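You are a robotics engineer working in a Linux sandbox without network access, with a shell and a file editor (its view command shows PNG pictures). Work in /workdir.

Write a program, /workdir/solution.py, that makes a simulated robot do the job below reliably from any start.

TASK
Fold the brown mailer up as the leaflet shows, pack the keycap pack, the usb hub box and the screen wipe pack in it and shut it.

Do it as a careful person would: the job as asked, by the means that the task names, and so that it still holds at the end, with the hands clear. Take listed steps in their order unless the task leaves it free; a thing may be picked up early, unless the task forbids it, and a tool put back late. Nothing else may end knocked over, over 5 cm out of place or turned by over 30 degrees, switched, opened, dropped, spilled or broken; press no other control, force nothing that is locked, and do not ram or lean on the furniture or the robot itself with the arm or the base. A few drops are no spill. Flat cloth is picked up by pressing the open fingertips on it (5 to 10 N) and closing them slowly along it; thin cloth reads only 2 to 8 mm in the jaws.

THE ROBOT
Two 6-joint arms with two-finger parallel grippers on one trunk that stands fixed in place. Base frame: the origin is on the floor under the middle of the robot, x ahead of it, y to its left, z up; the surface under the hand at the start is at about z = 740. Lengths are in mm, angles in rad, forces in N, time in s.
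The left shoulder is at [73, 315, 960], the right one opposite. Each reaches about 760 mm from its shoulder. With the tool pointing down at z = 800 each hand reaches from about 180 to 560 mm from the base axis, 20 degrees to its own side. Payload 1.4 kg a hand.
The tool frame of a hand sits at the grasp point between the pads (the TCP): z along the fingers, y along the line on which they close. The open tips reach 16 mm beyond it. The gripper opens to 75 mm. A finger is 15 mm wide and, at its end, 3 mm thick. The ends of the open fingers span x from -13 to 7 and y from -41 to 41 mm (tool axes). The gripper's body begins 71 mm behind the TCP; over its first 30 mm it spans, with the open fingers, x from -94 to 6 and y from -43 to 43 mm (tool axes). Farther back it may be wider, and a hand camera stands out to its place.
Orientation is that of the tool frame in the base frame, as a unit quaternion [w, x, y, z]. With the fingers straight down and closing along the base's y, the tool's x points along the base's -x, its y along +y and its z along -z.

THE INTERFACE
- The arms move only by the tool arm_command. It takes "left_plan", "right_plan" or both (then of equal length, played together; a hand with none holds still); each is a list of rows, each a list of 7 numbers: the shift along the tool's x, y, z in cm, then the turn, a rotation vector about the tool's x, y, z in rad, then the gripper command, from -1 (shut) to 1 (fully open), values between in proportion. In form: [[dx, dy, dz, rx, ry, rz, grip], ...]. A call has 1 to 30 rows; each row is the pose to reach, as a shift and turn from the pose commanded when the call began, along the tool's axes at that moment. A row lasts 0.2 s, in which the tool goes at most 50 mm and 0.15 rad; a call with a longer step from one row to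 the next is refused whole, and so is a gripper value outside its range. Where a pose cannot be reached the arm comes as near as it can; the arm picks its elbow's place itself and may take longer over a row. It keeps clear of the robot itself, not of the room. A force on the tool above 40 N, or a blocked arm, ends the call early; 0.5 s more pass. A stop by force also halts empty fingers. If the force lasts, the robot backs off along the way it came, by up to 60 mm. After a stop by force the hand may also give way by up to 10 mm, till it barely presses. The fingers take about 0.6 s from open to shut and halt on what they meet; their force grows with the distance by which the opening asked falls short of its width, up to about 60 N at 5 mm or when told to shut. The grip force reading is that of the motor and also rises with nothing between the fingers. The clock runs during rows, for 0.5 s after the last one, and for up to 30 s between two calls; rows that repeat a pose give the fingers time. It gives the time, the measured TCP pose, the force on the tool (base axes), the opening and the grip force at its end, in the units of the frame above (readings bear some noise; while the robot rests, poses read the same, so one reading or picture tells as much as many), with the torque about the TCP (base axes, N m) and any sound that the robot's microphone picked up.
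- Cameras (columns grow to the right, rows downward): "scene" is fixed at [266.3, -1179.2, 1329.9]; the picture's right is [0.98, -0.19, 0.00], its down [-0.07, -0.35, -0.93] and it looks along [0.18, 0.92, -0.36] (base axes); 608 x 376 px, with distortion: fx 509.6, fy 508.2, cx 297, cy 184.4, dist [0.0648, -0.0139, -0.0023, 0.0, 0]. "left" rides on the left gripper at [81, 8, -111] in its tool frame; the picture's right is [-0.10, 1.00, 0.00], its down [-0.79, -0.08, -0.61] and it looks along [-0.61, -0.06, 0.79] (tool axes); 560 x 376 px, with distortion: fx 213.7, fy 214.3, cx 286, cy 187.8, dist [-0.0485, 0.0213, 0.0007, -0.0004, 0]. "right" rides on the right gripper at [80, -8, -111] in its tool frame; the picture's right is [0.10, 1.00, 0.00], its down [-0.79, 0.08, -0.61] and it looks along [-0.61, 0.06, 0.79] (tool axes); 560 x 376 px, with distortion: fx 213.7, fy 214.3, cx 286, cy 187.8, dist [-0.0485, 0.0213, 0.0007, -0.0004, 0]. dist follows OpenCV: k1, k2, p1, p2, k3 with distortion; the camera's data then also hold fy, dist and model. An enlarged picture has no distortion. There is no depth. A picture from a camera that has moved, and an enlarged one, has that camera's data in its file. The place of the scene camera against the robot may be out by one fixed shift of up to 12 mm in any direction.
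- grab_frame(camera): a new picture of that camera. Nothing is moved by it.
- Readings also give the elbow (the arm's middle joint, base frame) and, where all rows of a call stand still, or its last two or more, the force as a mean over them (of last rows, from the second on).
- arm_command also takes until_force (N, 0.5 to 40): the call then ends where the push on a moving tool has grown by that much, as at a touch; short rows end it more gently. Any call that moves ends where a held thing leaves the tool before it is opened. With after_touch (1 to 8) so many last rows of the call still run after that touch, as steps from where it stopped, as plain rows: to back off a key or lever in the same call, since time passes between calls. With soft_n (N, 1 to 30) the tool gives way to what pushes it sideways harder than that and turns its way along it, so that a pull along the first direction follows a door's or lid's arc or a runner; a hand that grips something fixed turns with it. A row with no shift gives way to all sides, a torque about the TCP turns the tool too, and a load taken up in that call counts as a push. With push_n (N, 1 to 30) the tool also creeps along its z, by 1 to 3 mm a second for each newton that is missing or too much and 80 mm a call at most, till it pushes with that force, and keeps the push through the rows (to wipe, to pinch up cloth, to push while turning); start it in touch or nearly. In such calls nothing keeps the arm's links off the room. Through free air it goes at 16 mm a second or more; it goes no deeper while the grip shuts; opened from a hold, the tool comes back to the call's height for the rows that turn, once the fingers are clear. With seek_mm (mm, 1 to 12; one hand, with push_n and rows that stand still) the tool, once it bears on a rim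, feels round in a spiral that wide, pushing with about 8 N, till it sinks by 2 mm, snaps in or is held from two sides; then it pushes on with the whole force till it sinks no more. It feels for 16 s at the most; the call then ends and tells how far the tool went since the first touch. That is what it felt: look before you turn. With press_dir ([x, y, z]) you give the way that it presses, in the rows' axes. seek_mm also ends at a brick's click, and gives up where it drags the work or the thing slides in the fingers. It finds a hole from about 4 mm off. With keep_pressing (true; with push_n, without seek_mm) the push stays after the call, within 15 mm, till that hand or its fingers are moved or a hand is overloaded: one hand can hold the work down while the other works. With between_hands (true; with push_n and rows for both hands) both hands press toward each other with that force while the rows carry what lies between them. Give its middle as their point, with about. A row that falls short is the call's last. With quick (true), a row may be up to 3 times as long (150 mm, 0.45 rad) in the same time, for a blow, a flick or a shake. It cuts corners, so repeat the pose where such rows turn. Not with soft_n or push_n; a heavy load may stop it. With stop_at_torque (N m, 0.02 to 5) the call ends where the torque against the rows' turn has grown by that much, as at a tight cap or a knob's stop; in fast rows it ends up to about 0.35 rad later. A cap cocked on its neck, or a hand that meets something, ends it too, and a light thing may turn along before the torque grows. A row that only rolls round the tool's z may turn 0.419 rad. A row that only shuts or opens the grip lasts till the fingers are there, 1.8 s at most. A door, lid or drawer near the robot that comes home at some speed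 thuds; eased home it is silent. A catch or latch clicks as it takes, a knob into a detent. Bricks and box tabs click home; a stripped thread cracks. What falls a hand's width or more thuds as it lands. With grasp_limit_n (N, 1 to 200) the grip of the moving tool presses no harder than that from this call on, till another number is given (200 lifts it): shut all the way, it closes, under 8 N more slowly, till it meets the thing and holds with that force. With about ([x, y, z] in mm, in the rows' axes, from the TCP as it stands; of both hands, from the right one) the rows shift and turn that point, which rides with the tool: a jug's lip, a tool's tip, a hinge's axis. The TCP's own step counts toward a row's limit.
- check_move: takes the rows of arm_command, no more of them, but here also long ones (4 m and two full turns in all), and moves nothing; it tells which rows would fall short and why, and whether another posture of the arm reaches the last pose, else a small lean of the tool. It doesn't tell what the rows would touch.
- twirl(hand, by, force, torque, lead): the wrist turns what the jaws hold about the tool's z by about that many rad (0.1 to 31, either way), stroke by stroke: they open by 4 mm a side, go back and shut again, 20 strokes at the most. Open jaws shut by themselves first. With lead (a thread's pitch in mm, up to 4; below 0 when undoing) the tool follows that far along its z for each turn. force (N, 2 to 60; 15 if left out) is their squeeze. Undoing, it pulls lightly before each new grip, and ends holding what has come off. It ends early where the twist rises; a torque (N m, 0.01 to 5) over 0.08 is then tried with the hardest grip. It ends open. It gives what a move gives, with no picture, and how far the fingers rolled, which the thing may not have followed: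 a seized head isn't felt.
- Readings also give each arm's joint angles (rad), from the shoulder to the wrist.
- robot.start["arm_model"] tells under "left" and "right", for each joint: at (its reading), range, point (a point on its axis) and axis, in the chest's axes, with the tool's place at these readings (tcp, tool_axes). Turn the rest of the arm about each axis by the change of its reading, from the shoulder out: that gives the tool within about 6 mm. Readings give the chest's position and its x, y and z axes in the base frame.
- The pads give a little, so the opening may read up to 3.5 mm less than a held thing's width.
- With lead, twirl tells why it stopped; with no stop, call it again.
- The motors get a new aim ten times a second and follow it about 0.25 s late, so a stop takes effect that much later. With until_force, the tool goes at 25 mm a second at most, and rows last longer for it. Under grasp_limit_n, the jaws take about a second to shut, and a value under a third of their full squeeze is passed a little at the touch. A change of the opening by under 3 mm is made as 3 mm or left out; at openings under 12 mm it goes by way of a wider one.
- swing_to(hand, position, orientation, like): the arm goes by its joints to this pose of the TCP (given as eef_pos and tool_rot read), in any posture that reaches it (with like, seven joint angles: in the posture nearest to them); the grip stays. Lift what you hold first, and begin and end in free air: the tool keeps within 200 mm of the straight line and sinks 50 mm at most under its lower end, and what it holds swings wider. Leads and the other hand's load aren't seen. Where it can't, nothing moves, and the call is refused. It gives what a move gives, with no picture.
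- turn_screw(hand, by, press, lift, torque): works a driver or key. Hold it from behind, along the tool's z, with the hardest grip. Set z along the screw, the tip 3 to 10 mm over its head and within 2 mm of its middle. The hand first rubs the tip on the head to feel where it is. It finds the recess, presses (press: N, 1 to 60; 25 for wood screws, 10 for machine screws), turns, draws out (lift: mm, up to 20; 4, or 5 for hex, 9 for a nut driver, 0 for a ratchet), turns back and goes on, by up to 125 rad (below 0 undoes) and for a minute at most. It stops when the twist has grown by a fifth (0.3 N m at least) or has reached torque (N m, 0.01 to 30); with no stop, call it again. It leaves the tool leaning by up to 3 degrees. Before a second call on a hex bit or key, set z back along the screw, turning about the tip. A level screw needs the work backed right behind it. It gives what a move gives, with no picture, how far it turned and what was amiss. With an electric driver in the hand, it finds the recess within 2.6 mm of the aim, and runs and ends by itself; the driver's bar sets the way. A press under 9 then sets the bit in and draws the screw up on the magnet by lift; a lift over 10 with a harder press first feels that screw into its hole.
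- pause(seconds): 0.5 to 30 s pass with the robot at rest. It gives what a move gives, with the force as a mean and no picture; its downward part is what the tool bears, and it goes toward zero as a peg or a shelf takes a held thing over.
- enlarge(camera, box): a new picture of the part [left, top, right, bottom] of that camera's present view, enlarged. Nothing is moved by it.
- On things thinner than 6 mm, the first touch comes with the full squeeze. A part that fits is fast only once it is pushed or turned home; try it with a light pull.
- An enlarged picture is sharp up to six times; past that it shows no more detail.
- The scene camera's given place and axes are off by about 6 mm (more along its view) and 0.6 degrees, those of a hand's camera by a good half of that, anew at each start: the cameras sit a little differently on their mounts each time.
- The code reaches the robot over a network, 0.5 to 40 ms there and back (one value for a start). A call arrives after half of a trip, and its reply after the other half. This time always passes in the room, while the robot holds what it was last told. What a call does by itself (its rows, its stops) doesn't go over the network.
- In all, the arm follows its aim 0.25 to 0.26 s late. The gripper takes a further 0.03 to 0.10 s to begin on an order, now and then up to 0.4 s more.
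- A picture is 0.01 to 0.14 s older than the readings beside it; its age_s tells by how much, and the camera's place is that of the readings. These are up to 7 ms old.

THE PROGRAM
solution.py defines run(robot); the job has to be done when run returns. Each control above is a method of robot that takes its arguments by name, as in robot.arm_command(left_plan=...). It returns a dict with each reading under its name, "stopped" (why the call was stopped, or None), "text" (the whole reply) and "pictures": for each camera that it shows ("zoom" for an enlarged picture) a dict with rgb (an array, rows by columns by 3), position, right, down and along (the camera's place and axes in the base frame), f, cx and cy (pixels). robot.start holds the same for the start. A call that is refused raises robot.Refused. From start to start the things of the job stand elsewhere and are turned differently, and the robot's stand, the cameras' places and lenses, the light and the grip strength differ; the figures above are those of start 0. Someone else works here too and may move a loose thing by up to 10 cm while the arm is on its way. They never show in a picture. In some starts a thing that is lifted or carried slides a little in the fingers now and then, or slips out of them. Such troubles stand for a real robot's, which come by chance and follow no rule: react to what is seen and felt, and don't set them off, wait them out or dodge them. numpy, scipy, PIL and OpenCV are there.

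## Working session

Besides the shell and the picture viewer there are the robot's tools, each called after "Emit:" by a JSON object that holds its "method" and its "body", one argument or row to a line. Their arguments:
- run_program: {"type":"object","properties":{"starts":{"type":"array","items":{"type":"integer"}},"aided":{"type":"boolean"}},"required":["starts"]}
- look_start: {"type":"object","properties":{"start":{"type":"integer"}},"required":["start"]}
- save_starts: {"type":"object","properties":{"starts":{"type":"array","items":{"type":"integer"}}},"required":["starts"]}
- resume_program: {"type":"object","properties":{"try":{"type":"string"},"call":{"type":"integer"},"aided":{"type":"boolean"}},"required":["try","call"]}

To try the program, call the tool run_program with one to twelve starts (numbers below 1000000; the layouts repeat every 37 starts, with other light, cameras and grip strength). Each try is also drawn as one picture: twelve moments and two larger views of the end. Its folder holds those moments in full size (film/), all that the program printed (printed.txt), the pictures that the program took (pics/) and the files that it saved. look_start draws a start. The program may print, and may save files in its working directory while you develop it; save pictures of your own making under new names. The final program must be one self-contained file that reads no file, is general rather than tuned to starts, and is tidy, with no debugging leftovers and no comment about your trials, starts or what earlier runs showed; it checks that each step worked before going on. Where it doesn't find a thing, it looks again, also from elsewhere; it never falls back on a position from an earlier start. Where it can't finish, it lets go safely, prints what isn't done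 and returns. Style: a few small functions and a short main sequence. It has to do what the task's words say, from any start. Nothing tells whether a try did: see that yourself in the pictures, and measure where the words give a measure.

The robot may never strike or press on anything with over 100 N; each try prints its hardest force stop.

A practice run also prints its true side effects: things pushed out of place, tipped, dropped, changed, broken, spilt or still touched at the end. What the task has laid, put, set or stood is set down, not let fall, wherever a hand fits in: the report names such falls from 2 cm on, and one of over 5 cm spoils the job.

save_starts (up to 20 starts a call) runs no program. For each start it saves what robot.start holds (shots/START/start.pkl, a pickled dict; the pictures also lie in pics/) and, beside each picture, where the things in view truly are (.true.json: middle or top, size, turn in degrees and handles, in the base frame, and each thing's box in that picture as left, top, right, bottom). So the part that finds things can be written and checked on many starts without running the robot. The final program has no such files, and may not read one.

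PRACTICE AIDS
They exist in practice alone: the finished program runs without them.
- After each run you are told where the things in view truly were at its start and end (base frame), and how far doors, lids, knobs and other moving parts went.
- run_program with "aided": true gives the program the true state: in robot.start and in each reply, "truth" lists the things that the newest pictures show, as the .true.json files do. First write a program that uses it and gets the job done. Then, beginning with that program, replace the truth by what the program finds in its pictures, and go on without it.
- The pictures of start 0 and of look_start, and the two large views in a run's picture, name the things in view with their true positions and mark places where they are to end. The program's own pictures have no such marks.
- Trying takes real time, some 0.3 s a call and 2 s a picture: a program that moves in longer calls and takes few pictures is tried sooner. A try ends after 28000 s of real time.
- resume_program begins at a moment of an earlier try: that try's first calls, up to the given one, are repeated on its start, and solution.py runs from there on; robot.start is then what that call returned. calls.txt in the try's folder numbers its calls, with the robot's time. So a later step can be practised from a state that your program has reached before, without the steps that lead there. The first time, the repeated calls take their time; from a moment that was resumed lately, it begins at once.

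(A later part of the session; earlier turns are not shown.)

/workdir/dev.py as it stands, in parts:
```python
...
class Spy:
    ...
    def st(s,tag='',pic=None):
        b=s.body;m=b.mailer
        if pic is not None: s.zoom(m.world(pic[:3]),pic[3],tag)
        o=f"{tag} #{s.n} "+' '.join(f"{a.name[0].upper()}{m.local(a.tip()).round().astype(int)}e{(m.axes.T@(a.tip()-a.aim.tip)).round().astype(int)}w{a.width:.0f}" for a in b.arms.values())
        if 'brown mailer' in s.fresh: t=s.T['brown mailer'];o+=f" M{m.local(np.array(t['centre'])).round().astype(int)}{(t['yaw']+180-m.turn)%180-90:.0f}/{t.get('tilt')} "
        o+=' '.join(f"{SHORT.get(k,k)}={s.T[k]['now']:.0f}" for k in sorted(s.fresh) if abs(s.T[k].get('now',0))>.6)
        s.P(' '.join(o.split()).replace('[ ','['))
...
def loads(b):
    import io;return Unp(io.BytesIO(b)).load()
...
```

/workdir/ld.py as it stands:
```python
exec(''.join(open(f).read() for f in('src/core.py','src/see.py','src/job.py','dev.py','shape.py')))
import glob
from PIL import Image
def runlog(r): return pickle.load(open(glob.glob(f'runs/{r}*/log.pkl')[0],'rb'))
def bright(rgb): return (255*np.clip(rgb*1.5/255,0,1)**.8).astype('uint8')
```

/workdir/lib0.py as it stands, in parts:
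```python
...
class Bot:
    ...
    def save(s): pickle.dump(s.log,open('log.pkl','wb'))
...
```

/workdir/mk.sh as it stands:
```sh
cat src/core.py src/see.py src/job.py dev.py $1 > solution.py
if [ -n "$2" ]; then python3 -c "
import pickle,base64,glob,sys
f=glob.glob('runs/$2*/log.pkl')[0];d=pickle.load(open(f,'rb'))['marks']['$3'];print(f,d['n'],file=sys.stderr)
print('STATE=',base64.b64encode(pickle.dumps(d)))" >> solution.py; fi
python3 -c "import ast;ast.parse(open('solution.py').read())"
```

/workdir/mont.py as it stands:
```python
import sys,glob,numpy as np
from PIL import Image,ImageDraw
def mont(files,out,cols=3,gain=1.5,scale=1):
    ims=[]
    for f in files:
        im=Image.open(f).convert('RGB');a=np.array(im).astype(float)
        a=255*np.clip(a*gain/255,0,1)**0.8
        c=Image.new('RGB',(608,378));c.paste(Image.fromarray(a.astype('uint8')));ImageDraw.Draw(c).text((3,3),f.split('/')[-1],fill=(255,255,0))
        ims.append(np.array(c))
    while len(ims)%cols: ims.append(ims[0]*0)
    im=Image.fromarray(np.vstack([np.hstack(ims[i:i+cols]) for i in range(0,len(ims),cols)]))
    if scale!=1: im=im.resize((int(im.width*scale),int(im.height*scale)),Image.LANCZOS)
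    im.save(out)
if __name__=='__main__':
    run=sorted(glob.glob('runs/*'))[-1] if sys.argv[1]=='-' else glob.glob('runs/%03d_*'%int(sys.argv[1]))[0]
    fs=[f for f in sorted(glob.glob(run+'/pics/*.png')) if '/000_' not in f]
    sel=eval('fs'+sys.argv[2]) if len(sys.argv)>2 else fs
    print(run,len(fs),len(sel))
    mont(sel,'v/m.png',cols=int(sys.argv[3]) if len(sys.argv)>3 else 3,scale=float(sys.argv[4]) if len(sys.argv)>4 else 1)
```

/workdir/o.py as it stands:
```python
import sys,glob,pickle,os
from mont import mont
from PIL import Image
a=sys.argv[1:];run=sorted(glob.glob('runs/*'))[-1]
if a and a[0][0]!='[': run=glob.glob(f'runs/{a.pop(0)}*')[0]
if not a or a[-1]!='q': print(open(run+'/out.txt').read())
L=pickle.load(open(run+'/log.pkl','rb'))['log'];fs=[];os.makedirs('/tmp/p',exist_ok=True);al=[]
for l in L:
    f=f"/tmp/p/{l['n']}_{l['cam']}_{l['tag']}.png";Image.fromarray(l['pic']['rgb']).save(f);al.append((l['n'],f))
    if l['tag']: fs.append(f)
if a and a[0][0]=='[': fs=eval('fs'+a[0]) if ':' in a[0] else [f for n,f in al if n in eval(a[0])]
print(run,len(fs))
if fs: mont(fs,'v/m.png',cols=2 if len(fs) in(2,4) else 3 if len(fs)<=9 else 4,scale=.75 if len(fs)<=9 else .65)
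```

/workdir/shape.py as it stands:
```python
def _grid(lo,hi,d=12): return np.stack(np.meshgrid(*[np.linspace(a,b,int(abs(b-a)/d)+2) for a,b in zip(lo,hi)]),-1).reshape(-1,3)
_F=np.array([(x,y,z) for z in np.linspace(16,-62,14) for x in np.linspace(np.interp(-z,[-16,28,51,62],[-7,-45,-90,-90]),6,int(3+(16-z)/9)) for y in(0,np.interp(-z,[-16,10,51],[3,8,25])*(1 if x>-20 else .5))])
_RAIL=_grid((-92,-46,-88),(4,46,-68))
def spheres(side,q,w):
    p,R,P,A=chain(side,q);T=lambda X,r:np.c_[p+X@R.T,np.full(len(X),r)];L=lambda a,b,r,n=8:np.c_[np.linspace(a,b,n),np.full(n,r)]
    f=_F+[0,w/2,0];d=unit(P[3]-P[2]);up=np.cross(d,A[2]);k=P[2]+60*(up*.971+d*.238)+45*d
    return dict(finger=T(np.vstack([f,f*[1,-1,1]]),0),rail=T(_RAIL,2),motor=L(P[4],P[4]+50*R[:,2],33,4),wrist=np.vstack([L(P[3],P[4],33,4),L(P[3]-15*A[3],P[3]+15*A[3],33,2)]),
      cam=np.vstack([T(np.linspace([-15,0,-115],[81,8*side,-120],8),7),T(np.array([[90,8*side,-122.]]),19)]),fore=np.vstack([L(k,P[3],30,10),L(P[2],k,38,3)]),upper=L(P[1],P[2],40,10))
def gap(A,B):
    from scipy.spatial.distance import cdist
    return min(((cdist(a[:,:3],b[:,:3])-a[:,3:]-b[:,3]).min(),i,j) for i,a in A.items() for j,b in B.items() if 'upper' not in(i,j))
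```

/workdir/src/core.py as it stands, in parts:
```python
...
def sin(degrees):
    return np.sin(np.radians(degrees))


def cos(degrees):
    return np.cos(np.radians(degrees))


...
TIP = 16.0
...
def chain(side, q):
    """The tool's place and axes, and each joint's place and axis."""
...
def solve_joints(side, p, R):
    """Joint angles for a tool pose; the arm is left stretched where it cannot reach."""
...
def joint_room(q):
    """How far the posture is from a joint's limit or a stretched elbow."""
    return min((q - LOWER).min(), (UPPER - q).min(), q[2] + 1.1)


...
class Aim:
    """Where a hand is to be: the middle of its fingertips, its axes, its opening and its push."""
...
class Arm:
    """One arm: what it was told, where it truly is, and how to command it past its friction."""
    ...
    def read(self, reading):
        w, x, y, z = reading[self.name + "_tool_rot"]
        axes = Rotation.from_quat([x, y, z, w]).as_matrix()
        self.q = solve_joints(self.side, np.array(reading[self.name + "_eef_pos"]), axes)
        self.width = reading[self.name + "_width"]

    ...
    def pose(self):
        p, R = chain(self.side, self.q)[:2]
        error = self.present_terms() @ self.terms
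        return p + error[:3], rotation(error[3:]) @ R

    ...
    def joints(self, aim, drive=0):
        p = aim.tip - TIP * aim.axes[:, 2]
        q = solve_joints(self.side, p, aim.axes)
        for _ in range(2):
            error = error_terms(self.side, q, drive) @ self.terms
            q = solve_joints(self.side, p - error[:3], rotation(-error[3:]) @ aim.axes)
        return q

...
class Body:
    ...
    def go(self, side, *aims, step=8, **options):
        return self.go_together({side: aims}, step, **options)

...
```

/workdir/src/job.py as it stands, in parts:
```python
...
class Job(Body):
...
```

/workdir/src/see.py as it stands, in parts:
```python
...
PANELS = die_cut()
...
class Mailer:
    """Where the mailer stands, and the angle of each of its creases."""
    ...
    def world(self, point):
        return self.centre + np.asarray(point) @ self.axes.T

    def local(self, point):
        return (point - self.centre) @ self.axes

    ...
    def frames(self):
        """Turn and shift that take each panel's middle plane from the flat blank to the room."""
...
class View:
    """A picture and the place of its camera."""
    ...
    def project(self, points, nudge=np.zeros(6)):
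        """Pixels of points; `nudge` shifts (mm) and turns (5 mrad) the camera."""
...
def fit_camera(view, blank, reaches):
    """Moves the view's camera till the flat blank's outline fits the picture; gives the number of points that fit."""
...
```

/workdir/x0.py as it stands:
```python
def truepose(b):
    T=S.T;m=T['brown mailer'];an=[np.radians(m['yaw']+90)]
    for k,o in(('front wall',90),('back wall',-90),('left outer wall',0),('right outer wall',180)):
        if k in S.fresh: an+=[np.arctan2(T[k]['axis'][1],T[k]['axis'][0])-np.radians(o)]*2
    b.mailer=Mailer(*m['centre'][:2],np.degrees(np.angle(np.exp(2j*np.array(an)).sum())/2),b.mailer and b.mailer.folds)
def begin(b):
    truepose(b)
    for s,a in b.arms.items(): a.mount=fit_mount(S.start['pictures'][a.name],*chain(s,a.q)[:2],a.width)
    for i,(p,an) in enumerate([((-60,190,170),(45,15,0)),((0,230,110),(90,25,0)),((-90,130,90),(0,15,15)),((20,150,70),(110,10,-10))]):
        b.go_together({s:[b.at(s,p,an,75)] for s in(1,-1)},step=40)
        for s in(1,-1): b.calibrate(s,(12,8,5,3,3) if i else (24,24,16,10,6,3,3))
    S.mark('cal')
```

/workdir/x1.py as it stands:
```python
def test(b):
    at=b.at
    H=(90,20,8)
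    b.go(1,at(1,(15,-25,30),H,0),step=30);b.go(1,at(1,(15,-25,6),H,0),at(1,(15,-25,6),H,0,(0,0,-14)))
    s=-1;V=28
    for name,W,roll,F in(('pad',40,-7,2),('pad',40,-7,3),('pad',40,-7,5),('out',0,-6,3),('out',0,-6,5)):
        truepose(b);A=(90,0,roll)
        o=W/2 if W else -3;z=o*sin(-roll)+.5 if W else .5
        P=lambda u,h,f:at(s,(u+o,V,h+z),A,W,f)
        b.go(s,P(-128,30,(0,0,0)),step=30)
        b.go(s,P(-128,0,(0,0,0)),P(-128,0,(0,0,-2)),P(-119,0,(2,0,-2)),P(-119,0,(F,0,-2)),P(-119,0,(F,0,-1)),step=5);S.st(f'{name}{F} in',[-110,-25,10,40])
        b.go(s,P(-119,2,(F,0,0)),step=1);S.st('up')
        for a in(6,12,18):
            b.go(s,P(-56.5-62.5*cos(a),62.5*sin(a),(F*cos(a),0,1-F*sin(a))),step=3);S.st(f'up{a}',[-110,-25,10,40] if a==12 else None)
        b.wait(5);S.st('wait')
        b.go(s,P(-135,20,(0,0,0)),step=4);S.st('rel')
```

View /workdir/v/m.png

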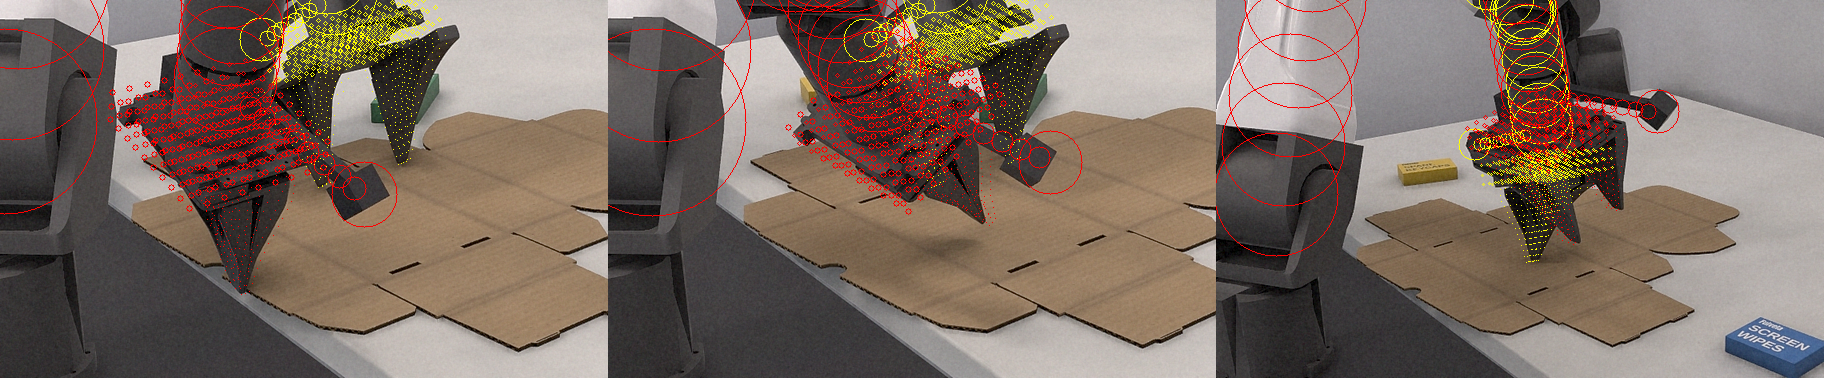

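```bash
cd /workdir && cat > dry.py <<'E'
import sys,inspect
exec(open('ld.py').read());exec(compile(open(sys.argv[1]).read(),'x','exec'))
d=runlog(sys.argv[2])['marks'][sys.argv[3]];b=Job.__new__(Job);b.__dict__.update(loads(d['state']))
rows={1:[],-1:[]};adv=Arm.advance
def advance(s,aim):
    r=adv(s,aim);rows[s.side].append((s.wanted,aim));return r
Arm.advance=advance
def panel_gap(Z,m):
    R,t=m.frames();best=(99,'','')
    for k,X in Z.items():
        if k=='finger': X=X[np.tile(_F[:,2]<-12,2)]
        for i,(n,pn) in enumerate(PANELS.items()):
            L=(X[:,:3]-t[i])@R[i];O=np.float32(pn[3]);near=(abs(L[:,2])<X[:,3]+8)&(L[:,:2]>O.min(0)-45).all(1)&(L[:,:2]<O.max(0)+45).all(1)
            for l,r in zip(L[near],X[near,3]):
                g=np.hypot(max(0,-cv2.pointPolygonTest(O,(l[0],l[1]),True)),l[2])-r-1.5
                if g<best[0]: best=(round(g),k,n)
    return best
class Fake:
    T=d['T'];fresh=set();n=0
    def reading(s):
        r=dict(text='',stopped=None)
        for a in b.arms.values():
            p,R=chain(a.side,a.wanted)[:2];q=Rotation.from_matrix(R).as_quat();r.update({a.name+'_eef_pos':p,a.name+'_tool_rot':[q[3],*q[:3]],a.name+'_width':a.aim.width})
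        return r
    def arm_command(s,**k):
        n=max(map(len,rows.values()));W={}
        def bad(k,v,*x):
            if k not in W or v<W[k][0]: W[k]=(round(float(v),2),*x)
        for i in sorted(set(range(0,n,max(1,n//6)))|{n-1}):
            Z={}
            for sd,a in b.arms.items():
                q,aim=rows[sd][i] if rows[sd] else (a.wanted,a.aim);Z[sd]=spheres(sd,solve_joints(sd,aim.tip-TIP*aim.axes[:,2],aim.axes),aim.width)
                if not rows[sd]: continue
                if joint_room(q)<.1: bad('room%d'%sd,joint_room(q),q.round(2).tolist())
                for nm,X in Z[sd].items():
                    z=(X[:,2]-X[:,3]).min()-740
                    if nm!='finger' and z<22: bad('table',z,sd,nm)
                    g=(np.hypot(np.clip(X[:,0]-130,0,None),np.clip(abs(X[:,2]-870)-22,0,None))-X[:,3]).min()
                    if nm!='upper' and g<15: bad('platform',g,sd,nm)
                g=panel_gap(Z[sd],b.mailer)
                if g[0]<4: bad('panel',*g,sd,i)
            g=gap(Z[1],Z[-1])
            if g[0]<20: bad('arms',*g,i)
        ln=[f.lineno for f in inspect.stack() if f.filename=='x' or f.function not in('arm_command','go','go_together','<module>')][:2]
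        if W: print(ln,n,W)
        rows[1].clear();rows[-1].clear();return s.reading()
    def pause(s,**k): return s.reading()
    def __getattr__(s,n): return lambda *a,**k:None
S=b.robot=Fake();truepose=lambda b:None
if len(sys.argv)>4:
    old=b.mailer;b.mailer=Mailer(*map(float,sys.argv[4:7]),old.folds)
    for a in b.arms.values(): a.aim=Aim(b.mailer.world(old.local(a.aim.tip)),b.mailer.axes@old.axes.T@a.aim.axes,a.aim.width);a.wanted=a.joints(a.aim)
DRY=True;test(b)
E
cat > go.sh <<'E'
cat x0.py $1 > x.py; python3 dry.py x.py $2 $3; sh mk.sh x.py $2 $3
E
sed -i 's/^    H=(90,20,8)/    H=(90,20,8);b.go(-1,at(-1,(-110,120,70),(90,0,0),40),step=30)/' x1.py; sh go.sh x1.py 017 cal
```

```text
runs/017_start14/log.pkl 12
```

Emit:
{"method": "resume_program", "body": {
  "try": "017_start14",
  "call": 12,
  "aided": true
}}

```text
start 14: the program ran to its end; ended at 15 s after 5 calls; force stops 0; side effects: parcel is still touched; picture: runs/019_start14/film.png
truly, at the start (base frame, mm): brown mailer middle [391.0, -1.0, 741.0], turned -85.0 degrees; keycap pack middle [450.0, 319.0, 749.0], turned -15.0 degrees; brown mailer inside top [395.0, -1.0, 743.0], turned -85.0 degrees; usb hub box middle [552.0, 203.0, 749.0], turned -135.0 degrees; screen wipe pack middle [459.0, -332.0, 748.0], turned -82.0 degrees; brown mailer right front ear middle [314.0, -123.0, 741.0], turned to -0.0 degrees (shut 90.0, open 0.0); brown mailer right outer wall middle [402.0, -126.0, 741.0], turned to -0.0 degrees (shut 90.0, open 0.0); brown mailer front wall middle [304.0, -9.0, 741.0], turned to -0.0 degrees (shut 90.0, open 0.0); brown mailer right wall top middle [404.0, -161.0, 741.0], turned to 0.0 degrees (shut 90.0, open 0.0); brown mailer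 right inner wall middle [407.0, -195.0, 741.0], turned to 0.0 degrees (shut 90.0, open 0.0); brown mailer right back ear middle [487.0, -109.0, 741.0], turned to 0.0 degrees (shut 90.0, open 0.0); brown mailer back wall middle [479.0, 6.0, 741.0], turned to -0.0 degrees (shut 90.0, open 0.0); brown mailer left front ear middle [295.0, 106.0, 741.0], turned to -0.0 degrees (shut 90.0, open 0.0); brown mailer left outer wall middle [381.0, 123.0, 741.0], turned to -0.0 degrees (shut 90.0, open 0.0); brown mailer right lid wing middle [574.0, -92.0, 741.0], turned to 0.0 degrees (shut 90.0, open 0.0); brown mailer left wall top middle [378.0, 158.0, 741.0], turned to 0.0 degrees (shut 90.0, open 0.0)
truly, at the end (base frame, mm): brown mailer middle [391.0, -1.0, 741.0], turned -85.0 degrees; keycap pack middle [450.0, 319.0, 749.0], turned -15.0 degrees; brown mailer inside top [395.0, -1.0, 743.0], turned -85.0 degrees; usb hub box middle [552.0, 203.0, 749.0], turned -135.0 degrees; screen wipe pack middle [459.0, -332.0, 748.0], turned -82.0 degrees; brown mailer back wall middle [479.0, 6.0, 741.0], turned to 0.0 degrees (shut 90.0, open 0.0); brown mailer right front ear middle [314.0, -123.0, 741.0], turned to 0.0 degrees (shut 90.0, open 0.0); brown mailer front wall middle [304.0, -9.0, 741.0], turned to 0.0 degrees (shut 90.0, open 0.0); brown mailer right outer wall middle [402.0, -126.0, 741.0], turned to 0.0 degrees (shut 90.0, open 0.0); brown mailer right back ear middle [487.0, -109.0, 741.0], turned to 0.0 degrees (shut 90.0, open 0.0); brown mailer right wall top middle [404.0, -161.0, 741.0], turned to -0.0 degrees (shut 90.0, open 0.0); brown mailer left outer wall middle [381.0, 123.0, 741.0], turned to 0.0 degrees (shut 90.0, open 0.0); brown mailer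 left back ear middle [468.0, 120.0, 741.0], turned to 0.0 degrees (shut 90.0, open 0.0); brown mailer lid middle [565.0, 13.0, 741.0], turned to -0.0 degrees (shut 90.0, open 0.0); brown mailer right inner wall middle [407.0, -195.0, 741.0], turned to -0.0 degrees (shut 90.0, open 0.0); brown mailer left front ear middle [295.0, 106.0, 741.0], turned to -0.0 degrees (shut 90.0, open 0.0)
truly, parts that move: brown mailer right front ear turns from 90 (shut) to 0 (open) degrees: -0 at the start, -0 to -0 on the way, 0 at the end; brown mailer right outer wall turns from 90 (shut) to 0 (open) degrees: -0 at the start, -0 to -0 on the way, 0 at the end; brown mailer front wall turns from 90 (shut) to 0 (open) degrees: -0 at the start, -0 to -0 on the way, 0 at the end; brown mailer right wall top turns from 90 (shut) to 0 (open) degrees: 0 at the start, 0 to 0 on the way, -0 at the end; brown mailer right inner wall turns from 90 (shut) to 0 (open) degrees: 0 at the start, 0 to 0 on the way, -0 at the end; brown mailer right back ear turns from 90 (shut) to 0 (open) degrees: 0 at the start, 0 to 0 on the way, 0 at the end; brown mailer back wall turns from 90 (shut) to 0 (open) degrees: -0 at the start, -0 to -0 on the way, 0 at the end; brown mailer left front ear turns from 90 (shut) to 0 (open) degrees: -0 at the start, -0 to -0 on the way, -0 at the end
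```

```bash
cd /workdir && python3 o.py
```

```text
   ! 16 right hand out of reach, approached as far as the arm can: row 1 (row 1: the arm would meet the other arm; short by 8.0 mm and 0.017 rad)
Traceback (most recent call last):
  File "solution.py", line 513, in run
    S.body=b;test(b)
             ~~~~^^^
  File "solution.py", line 537, in test
    b.go(s,P(-128,30,(0,0,0)),step=30)
    ~~~~^^^^^^^^^^^^^^^^^^^^^^^^^^^^^^
  File "solution.py", line 228, in go
    return self.go_together({side: aims}, step, **options)
           ~~~~~~~~~~~~~~~~^^^^^^^^^^^^^^^^^^^^^^^^^^^^^^^
  File "solution.py", line 247, in go_together
    raise Trouble(reply["stopped"] or "a move fell short")
sol.Trouble: a move fell short

fail #17 L[8 -26 4]e[-7 -1 -2]w0 R[-114 -103 64]e[-6 -75 31]w40 M[0 0 1]0/0

runs/019_start14 1
```

View /workdir/v/m.png

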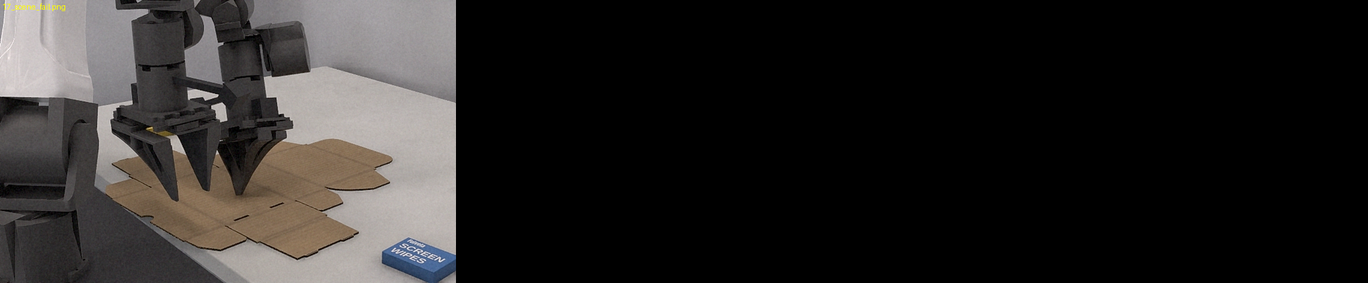

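```bash
cd /workdir && sed -i 's/wrist=np.vstack(\[L(P\[3\],P\[4\],33,4),/knob=L(P[4]+45*A[4],P[4]+75*A[4],35,3),wrist=np.vstack([L(P[3],P[4],33,4),/' shape.py && cat > t3.py <<'E'
from ld import *
ims=[]
for r,i in(('019',0),('018',0)):
    l=[l for l in runlog(r)['log'] if l['cam']=='scene'][i];st=loads(l['state']);v=View(l['pic']);im=bright(l['pic']['rgb']).copy();im0=im.copy()
    fit_camera(v,st['mailer'],(40,24,16,8));Z=[]
    for s,a in st['arms'].items():
        sp=spheres(s,solve_joints(s,*a.pose()),a.width);Z.append(spheres(s,a.q,a.width))
        for k,X in sp.items():
          if k in('knob','fore'):
            for x,px in zip(X,v.project(X[:,:3])): cv2.circle(im,tuple(px.astype(int).tolist()),int(x[3]*v.focal[0]/np.linalg.norm(x[:3]-v.eye)),(255,255*(s>0),0),1)
    print(gap(*Z));ims.append(im)
ims.append(np.array(Image.open(sorted(glob.glob('runs/019*/film/*'))[-1]).convert('RGB')))
Image.fromarray(np.hstack([cv2.resize(i,(608,378)) for i in ims])).save('v/m.png')
E
python3 t3.py; ls runs/019*/film
```

```text
(np.float64(3.6480916377016115), 'wrist', 'knob')
(np.float64(2.5238978387088764), 'rail', 'finger')
00_10s.png
01_10s.png
02_10s.png
03_15s.png
04_15s.png
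05_15s.png
06_15s.png
07_15s.png
08_15s.png
09_15s.png
10_15s.png
11_15s.png
```

View /workdir/v/m.png

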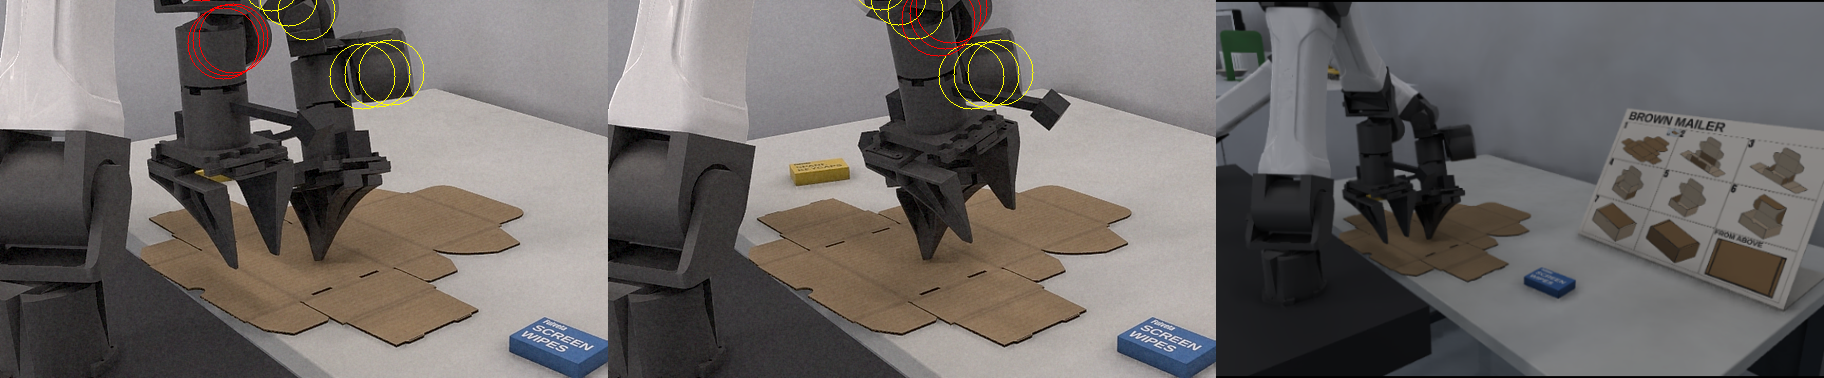

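```bash
cd /workdir && sed -i 's/H=(90,20,8)/H=(90,28,12)/; s/(15,-25,/(25,-5,/g; s/A=(90,0,roll)/A=(90,22,roll)/; s/(-110,120,70),(90,0,0)/(-110,120,70),(90,22,0)/; s/z=o\*sin(-roll)+.5 if W else .5/z=o*sin(-roll)+2 if W else 2/; s/V=28/V=30/' x1.py; sh go.sh x1.py 017 cal
```

```text
runs/017_start14/log.pkl 12
```

Emit:
{"method": "resume_program", "body": {
  "try": "017_start14",
  "call": 12,
  "aided": true
}}

```text
start 14: the program ran to its end; ended at 89 s after 53 calls; force stops 0; side effects: parcel is still touched; picture: runs/020_start14/film.png
truly, at the start (base frame, mm): brown mailer middle [391.0, -1.0, 741.0], turned -85.0 degrees; keycap pack middle [450.0, 319.0, 749.0], turned -15.0 degrees; brown mailer inside top [395.0, -1.0, 743.0], turned -85.0 degrees; usb hub box middle [552.0, 203.0, 749.0], turned -135.0 degrees; screen wipe pack middle [459.0, -332.0, 748.0], turned -82.0 degrees; brown mailer right front ear middle [314.0, -123.0, 741.0], turned to -0.0 degrees (shut 90.0, open 0.0); brown mailer right outer wall middle [402.0, -126.0, 741.0], turned to -0.0 degrees (shut 90.0, open 0.0); brown mailer front wall middle [304.0, -9.0, 741.0], turned to -0.0 degrees (shut 90.0, open 0.0); brown mailer right wall top middle [404.0, -161.0, 741.0], turned to 0.0 degrees (shut 90.0, open 0.0); brown mailer right inner wall middle [407.0, -195.0, 741.0], turned to 0.0 degrees (shut 90.0, open 0.0); brown mailer right back ear middle [487.0, -109.0, 741.0], turned to 0.0 degrees (shut 90.0, open 0.0); brown mailer back wall middle [479.0, 6.0, 741.0], turned to -0.0 degrees (shut 90.0, open 0.0); brown mailer left front ear middle [295.0, 106.0, 741.0], turned to -0.0 degrees (shut 90.0, open 0.0); brown mailer left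 outer wall middle [381.0, 123.0, 741.0], turned to -0.0 degrees (shut 90.0, open 0.0); brown mailer right lid wing middle [574.0, -92.0, 741.0], turned to 0.0 degrees (shut 90.0, open 0.0); brown mailer left wall top middle [378.0, 158.0, 741.0], turned to 0.0 degrees (shut 90.0, open 0.0)
truly, at the end (base frame, mm): brown mailer middle [391.0, -2.0, 741.0], turned -85.0 degrees; keycap pack middle [450.0, 319.0, 749.0], turned -15.0 degrees; brown mailer inside top [395.0, -1.0, 743.0], turned -85.0 degrees; usb hub box middle [552.0, 203.0, 749.0], turned -135.0 degrees; screen wipe pack middle [459.0, -332.0, 748.0], turned -82.0 degrees; brown mailer front wall middle [304.0, -9.0, 741.0], turned to -0.0 degrees (shut 90.0, open 0.0); brown mailer back wall middle [479.0, 6.0, 741.0], turned to -0.0 degrees (shut 90.0, open 0.0); brown mailer right front ear middle [315.0, -123.0, 742.0], turned to 0.0 degrees (shut 90.0, open 0.0); brown mailer left outer wall middle [381.0, 123.0, 742.0], turned to 0.0 degrees (shut 90.0, open 0.0); brown mailer left back ear middle [468.0, 120.0, 742.0], turned to 0.0 degrees (shut 90.0, open 0.0); brown mailer right outer wall middle [402.0, -126.0, 742.0], turned to 0.0 degrees (shut 90.0, open 0.0); brown mailer right back ear middle [487.0, -109.0, 742.0], turned to 0.0 degrees (shut 90.0, open 0.0); brown mailer lid middle [565.0, 13.0, 741.0], turned to 0.0 degrees (shut 90.0, open 0.0); brown mailer left front ear middle [295.0, 106.0, 742.0], turned to 0.0 degrees (shut 90.0, open 0.0); brown mailer left wall top middle [378.0, 158.0, 742.0], turned to -0.0 degrees (shut 90.0, open 0.0); brown mailer right wall top middle [405.0, -161.0, 742.0], turned to 0.0 degrees (shut 90.0, open 0.0)
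truly, parts that move: brown mailer right front ear turns from 90 (shut) to 0 (open) degrees: -0 at the start, -0 to -0 on the way, 0 at the end; brown mailer right outer wall turns from 90 (shut) to 0 (open) degrees: -0 at the start, -0 to -0 on the way, 0 at the end; brown mailer front wall turns from 90 (shut) to 0 (open) degrees: -0 at the start, -0.1 to 9.2 on the way, -0 at the end; brown mailer right wall top turns from 90 (shut) to 0 (open) degrees: 0 at the start, 0 to 0 on the way, 0 at the end; brown mailer right inner wall turns from 90 (shut) to 0 (open) degrees: 0 at the start, 0 to 0 on the way, -0 at the end; brown mailer right back ear turns from 90 (shut) to 0 (open) degrees: 0 at the start, 0 to 0 on the way, 0 at the end; brown mailer back wall turns from 90 (shut) to 0 (open) degrees: -0 at the start, -0 to -0 on the way, -0 at the end; brown mailer left front ear turns from 90 (shut) to 0 (open) degrees: -0 at the start, -0 to -0 on the way, 0 at the end
```

```bash
cd /workdir && python3 o.py
```

```text
pad2 in #18 L[19 -5 5]e[-6 0 -1]w0 R[-99 -32 4]e[0 -2 -1]w40 M[0 0 1]0/0
up #19 L[19 -5 5]e[-6 0 -1]w0 R[-99 -32 5]e[0 -2 -1]w40 M[0 0 1]0/0 F=1
up6 #20 L[19 -5 5]e[-6 0 -1]w0 R[-99 -32 10]e[0 -2 -1]w40 M[0 0 1]0/0 F=5
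up12 #22 L[19 -5 5]e[-6 0 -1]w0 R[-89 -24 23]e[9 6 6]w40 M[0 0 1]0/0 F=1
up18 #23 L[19 -5 5]e[-6 0 -1]w0 R[-85 -25 30]e[11 5 6]w40 M[0 0 1]0/0 F=1
wait #24 L[19 -4 5]e[-6 1 -1]w0 R[-83 -23 32]e[13 7 8]w40 M[0 0 1]0/0 F=1
rel #25 L[19 -4 5]e[-6 1 -1]w0 R[-112 -30 24]e[3 0 0]w40 M[0 0 1]0/0 F=1
pad3 in #28 L[19 -5 5]e[-6 0 -1]w0 R[-98 -31 4]e[1 -1 0]w40 M[0 0 1]0/0
up #29 L[19 -5 5]e[-6 0 -1]w0 R[-98 -31 7]e[1 -1 0]w40 M[0 0 1]0/0 F=2
up6 #30 L[19 -5 5]e[-6 0 -1]w0 R[-98 -31 10]e[1 -1 -1]w40 M[0 0 1]0/0 F=5
up12 #32 L[19 -5 5]e[-6 0 -1]w0 R[-86 -23 26]e[12 7 9]w40 M[0 0 1]0/0
up18 #33 L[19 -5 5]e[-6 0 -1]w0 R[-81 -21 31]e[15 9 7]w40 M[0 0 1]0/0
wait #34 L[19 -4 5]e[-6 1 -1]w0 R[-81 -21 31]e[15 9 7]w40 M[0 -1 1]0/0
rel #35 L[19 -4 5]e[-6 1 -1]w0 R[-111 -28 25]e[4 2 0]w40 M[0 -1 1]0/0
pad5 in #38 L[20 -4 5]e[-5 0 -1]w0 R[-97 -30 5]e[2 0 0]w40 M[0 0 1]0/0
up #39 L[20 -4 5]e[-5 0 -1]w0 R[-97 -30 6]e[2 0 0]w41 M[0 0 1]0/0 F=2
up6 #40 L[20 -4 5]e[-5 0 -1]w0 R[-97 -29 10]e[2 1 -1]w40 M[0 0 1]0/0 F=5
up12 #42 L[20 -4 5]e[-5 0 -1]w0 R[-97 -29 15]e[1 1 -3]w40 M[0 0 1]0/0 F=9
up18 #43 L[20 -4 5]e[-5 0 -1]w0 R[-72 -20 37]e[24 10 13]w40 M[0 0 1]0/0
wait #44 L[20 -4 5]e[-5 0 -1]w0 R[-72 -20 37]e[24 10 13]w40 M[0 0 1]0/0
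rel #45 L[20 -4 5]e[-5 0 -1]w0 R[-106 -27 25]e[9 3 1]w40 M[0 0 1]0/0
out3 in #48 L[19 -4 5]e[-6 0 -1]w0 R[-120 -33 1]e[2 -3 -1]w0 M[0 0 1]0/0
up #49 L[19 -4 5]e[-6 0 -1]w0 R[-120 -33 3]e[2 -3 -1]w0 M[0 0 1]0/0 F=2
up6 #50 L[19 -4 5]e[-6 0 -1]w0 R[-120 -32 8]e[2 -2 -1]w0 M[0 0 1]0/0 F=5
up12 #52 L[20 -4 5]e[-5 0 -1]w0 R[-109 -23 23]e[11 7 8]w0 M[0 0 1]0/0 F=1
up18 #53 L[20 -4 5]e[-5 0 -1]w0 R[-104 -20 29]e[15 10 8]w0 M[0 0 1]0/0 F=1
wait #54 L[20 -4 5]e[-5 0 -1]w0 R[-104 -20 29]e[15 10 8]w0 M[0 0 1]0/0 F=1
rel #55 L[20 -4 5]e[-5 0 -1]w0 R[-133 -26 24]e[5 4 2]w0 M[0 0 1]0/0 F=1
out5 in #58 L[20 -4 5]e[-5 0 -1]w0 R[-120 -29 2]e[2 1 0]w0 M[0 0 1]0/0
up #59 L[20 -4 5]e[-5 0 -1]w0 R[-119 -29 4]e[3 1 0]w0 M[0 0 1]0/0 F=2
up6 #60 L[20 -4 5]e[-5 0 -1]w0 R[-119 -29 7]e[2 1 -1]w0 M[0 0 1]0/0 F=6
up12 #62 L[20 -4 5]e[-5 0 -1]w0 R[-118 -29 14]e[3 1 -1]w0 M[0 0 1]0/0
up18 #63 L[20 -4 5]e[-5 0 -1]w0 R[-95 -19 31]e[24 11 10]w0 M[0 0 1]0/0
wait #64 L[20 -4 5]e[-5 0 -1]w0 R[-95 -19 31]e[24 11 10]w0 M[0 0 1]0/0
rel #65 L[20 -4 5]e[-5 0 -1]w0 R[-128 -26 25]e[10 4 3]w0 M[0 0 1]0/0

runs/020_start14 10
```

View /workdir/v/m.png

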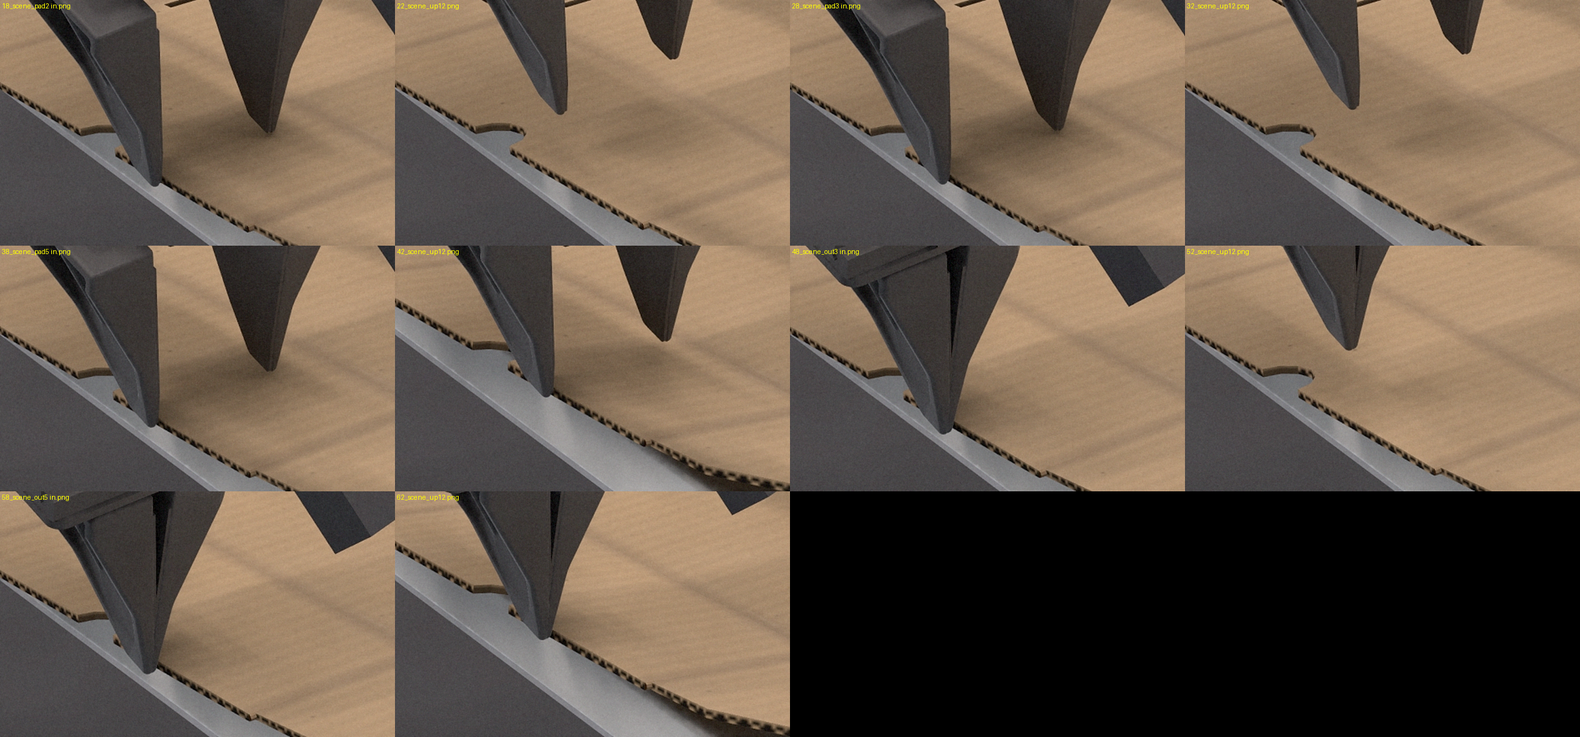

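```bash
cd /workdir && cat > x2.py <<'E'
def test(b):
    at=b.at;s=-1;V=40
    b.go(1,at(1,(-40,260,120),(70,20,0),75),step=30)
    def P(roll,w,cw,z=0,f=0,u=-50):
        return at(s,(u-w/2*cos(roll),V,3+z+w/2*sin(roll)+3*sin(max(roll,0))),(90,0,roll),cw,(0,0,-f))
    b.go(s,P(-2.5,75,75,25),step=30);b.go(s,P(-2.5,75,75),P(-2.5,75,75,0,12),P(-2.5,75,75,0,25),step=5);S.st('down',[-85,-40,15,50])
    b.go(s,*[P(-2.5,74,0,0,25)]*3,grasp_limit_n=10);S.st('shut',[-85,-40,15,50]);S.P(S.last and S.last['right_finger_force'])
    for r in(-1,0,2,5,10,20,30,40):
        w=b.arms[s].width if b.arms[s].width>1 else 70
        b.go(s,P(r,w,0,0,25),step=1 if r<3 else 2.5);S.st(f'roll{r}',[-85,-40,15,50] if r in(2,10,40) else None);S.P(S.last and S.last['right_finger_force'])
    b.go(s,*[P(40,70,75,0,10)]*3,P(40,70,75,30));S.st('rel',[-85,-40,15,50])
E
sed -i 's/    T=d\[.T.\];fresh=set();n=0/    T=d["T"];fresh=set();n=0;last=None/' dry.py; sh go.sh x2.py 017 cal
```

```text
[22] 3 {'room-1': (0.05, [0.71, 1.14, -0.56, 1.48, 0.29, -0.98])}Traceback (most recent call last):
  File "/workdir/dry.py", line 53, in <module>
    DRY=True;test(b)
             ~~~~^^^
  File "x", line 22, in test
    for a in b.arms.values():
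  File "<string>", line 228, in go
  File "<string>", line 239, in go_together
sol.Trouble: the right arm does not reach
runs/017_start14/log.pkl 12
```

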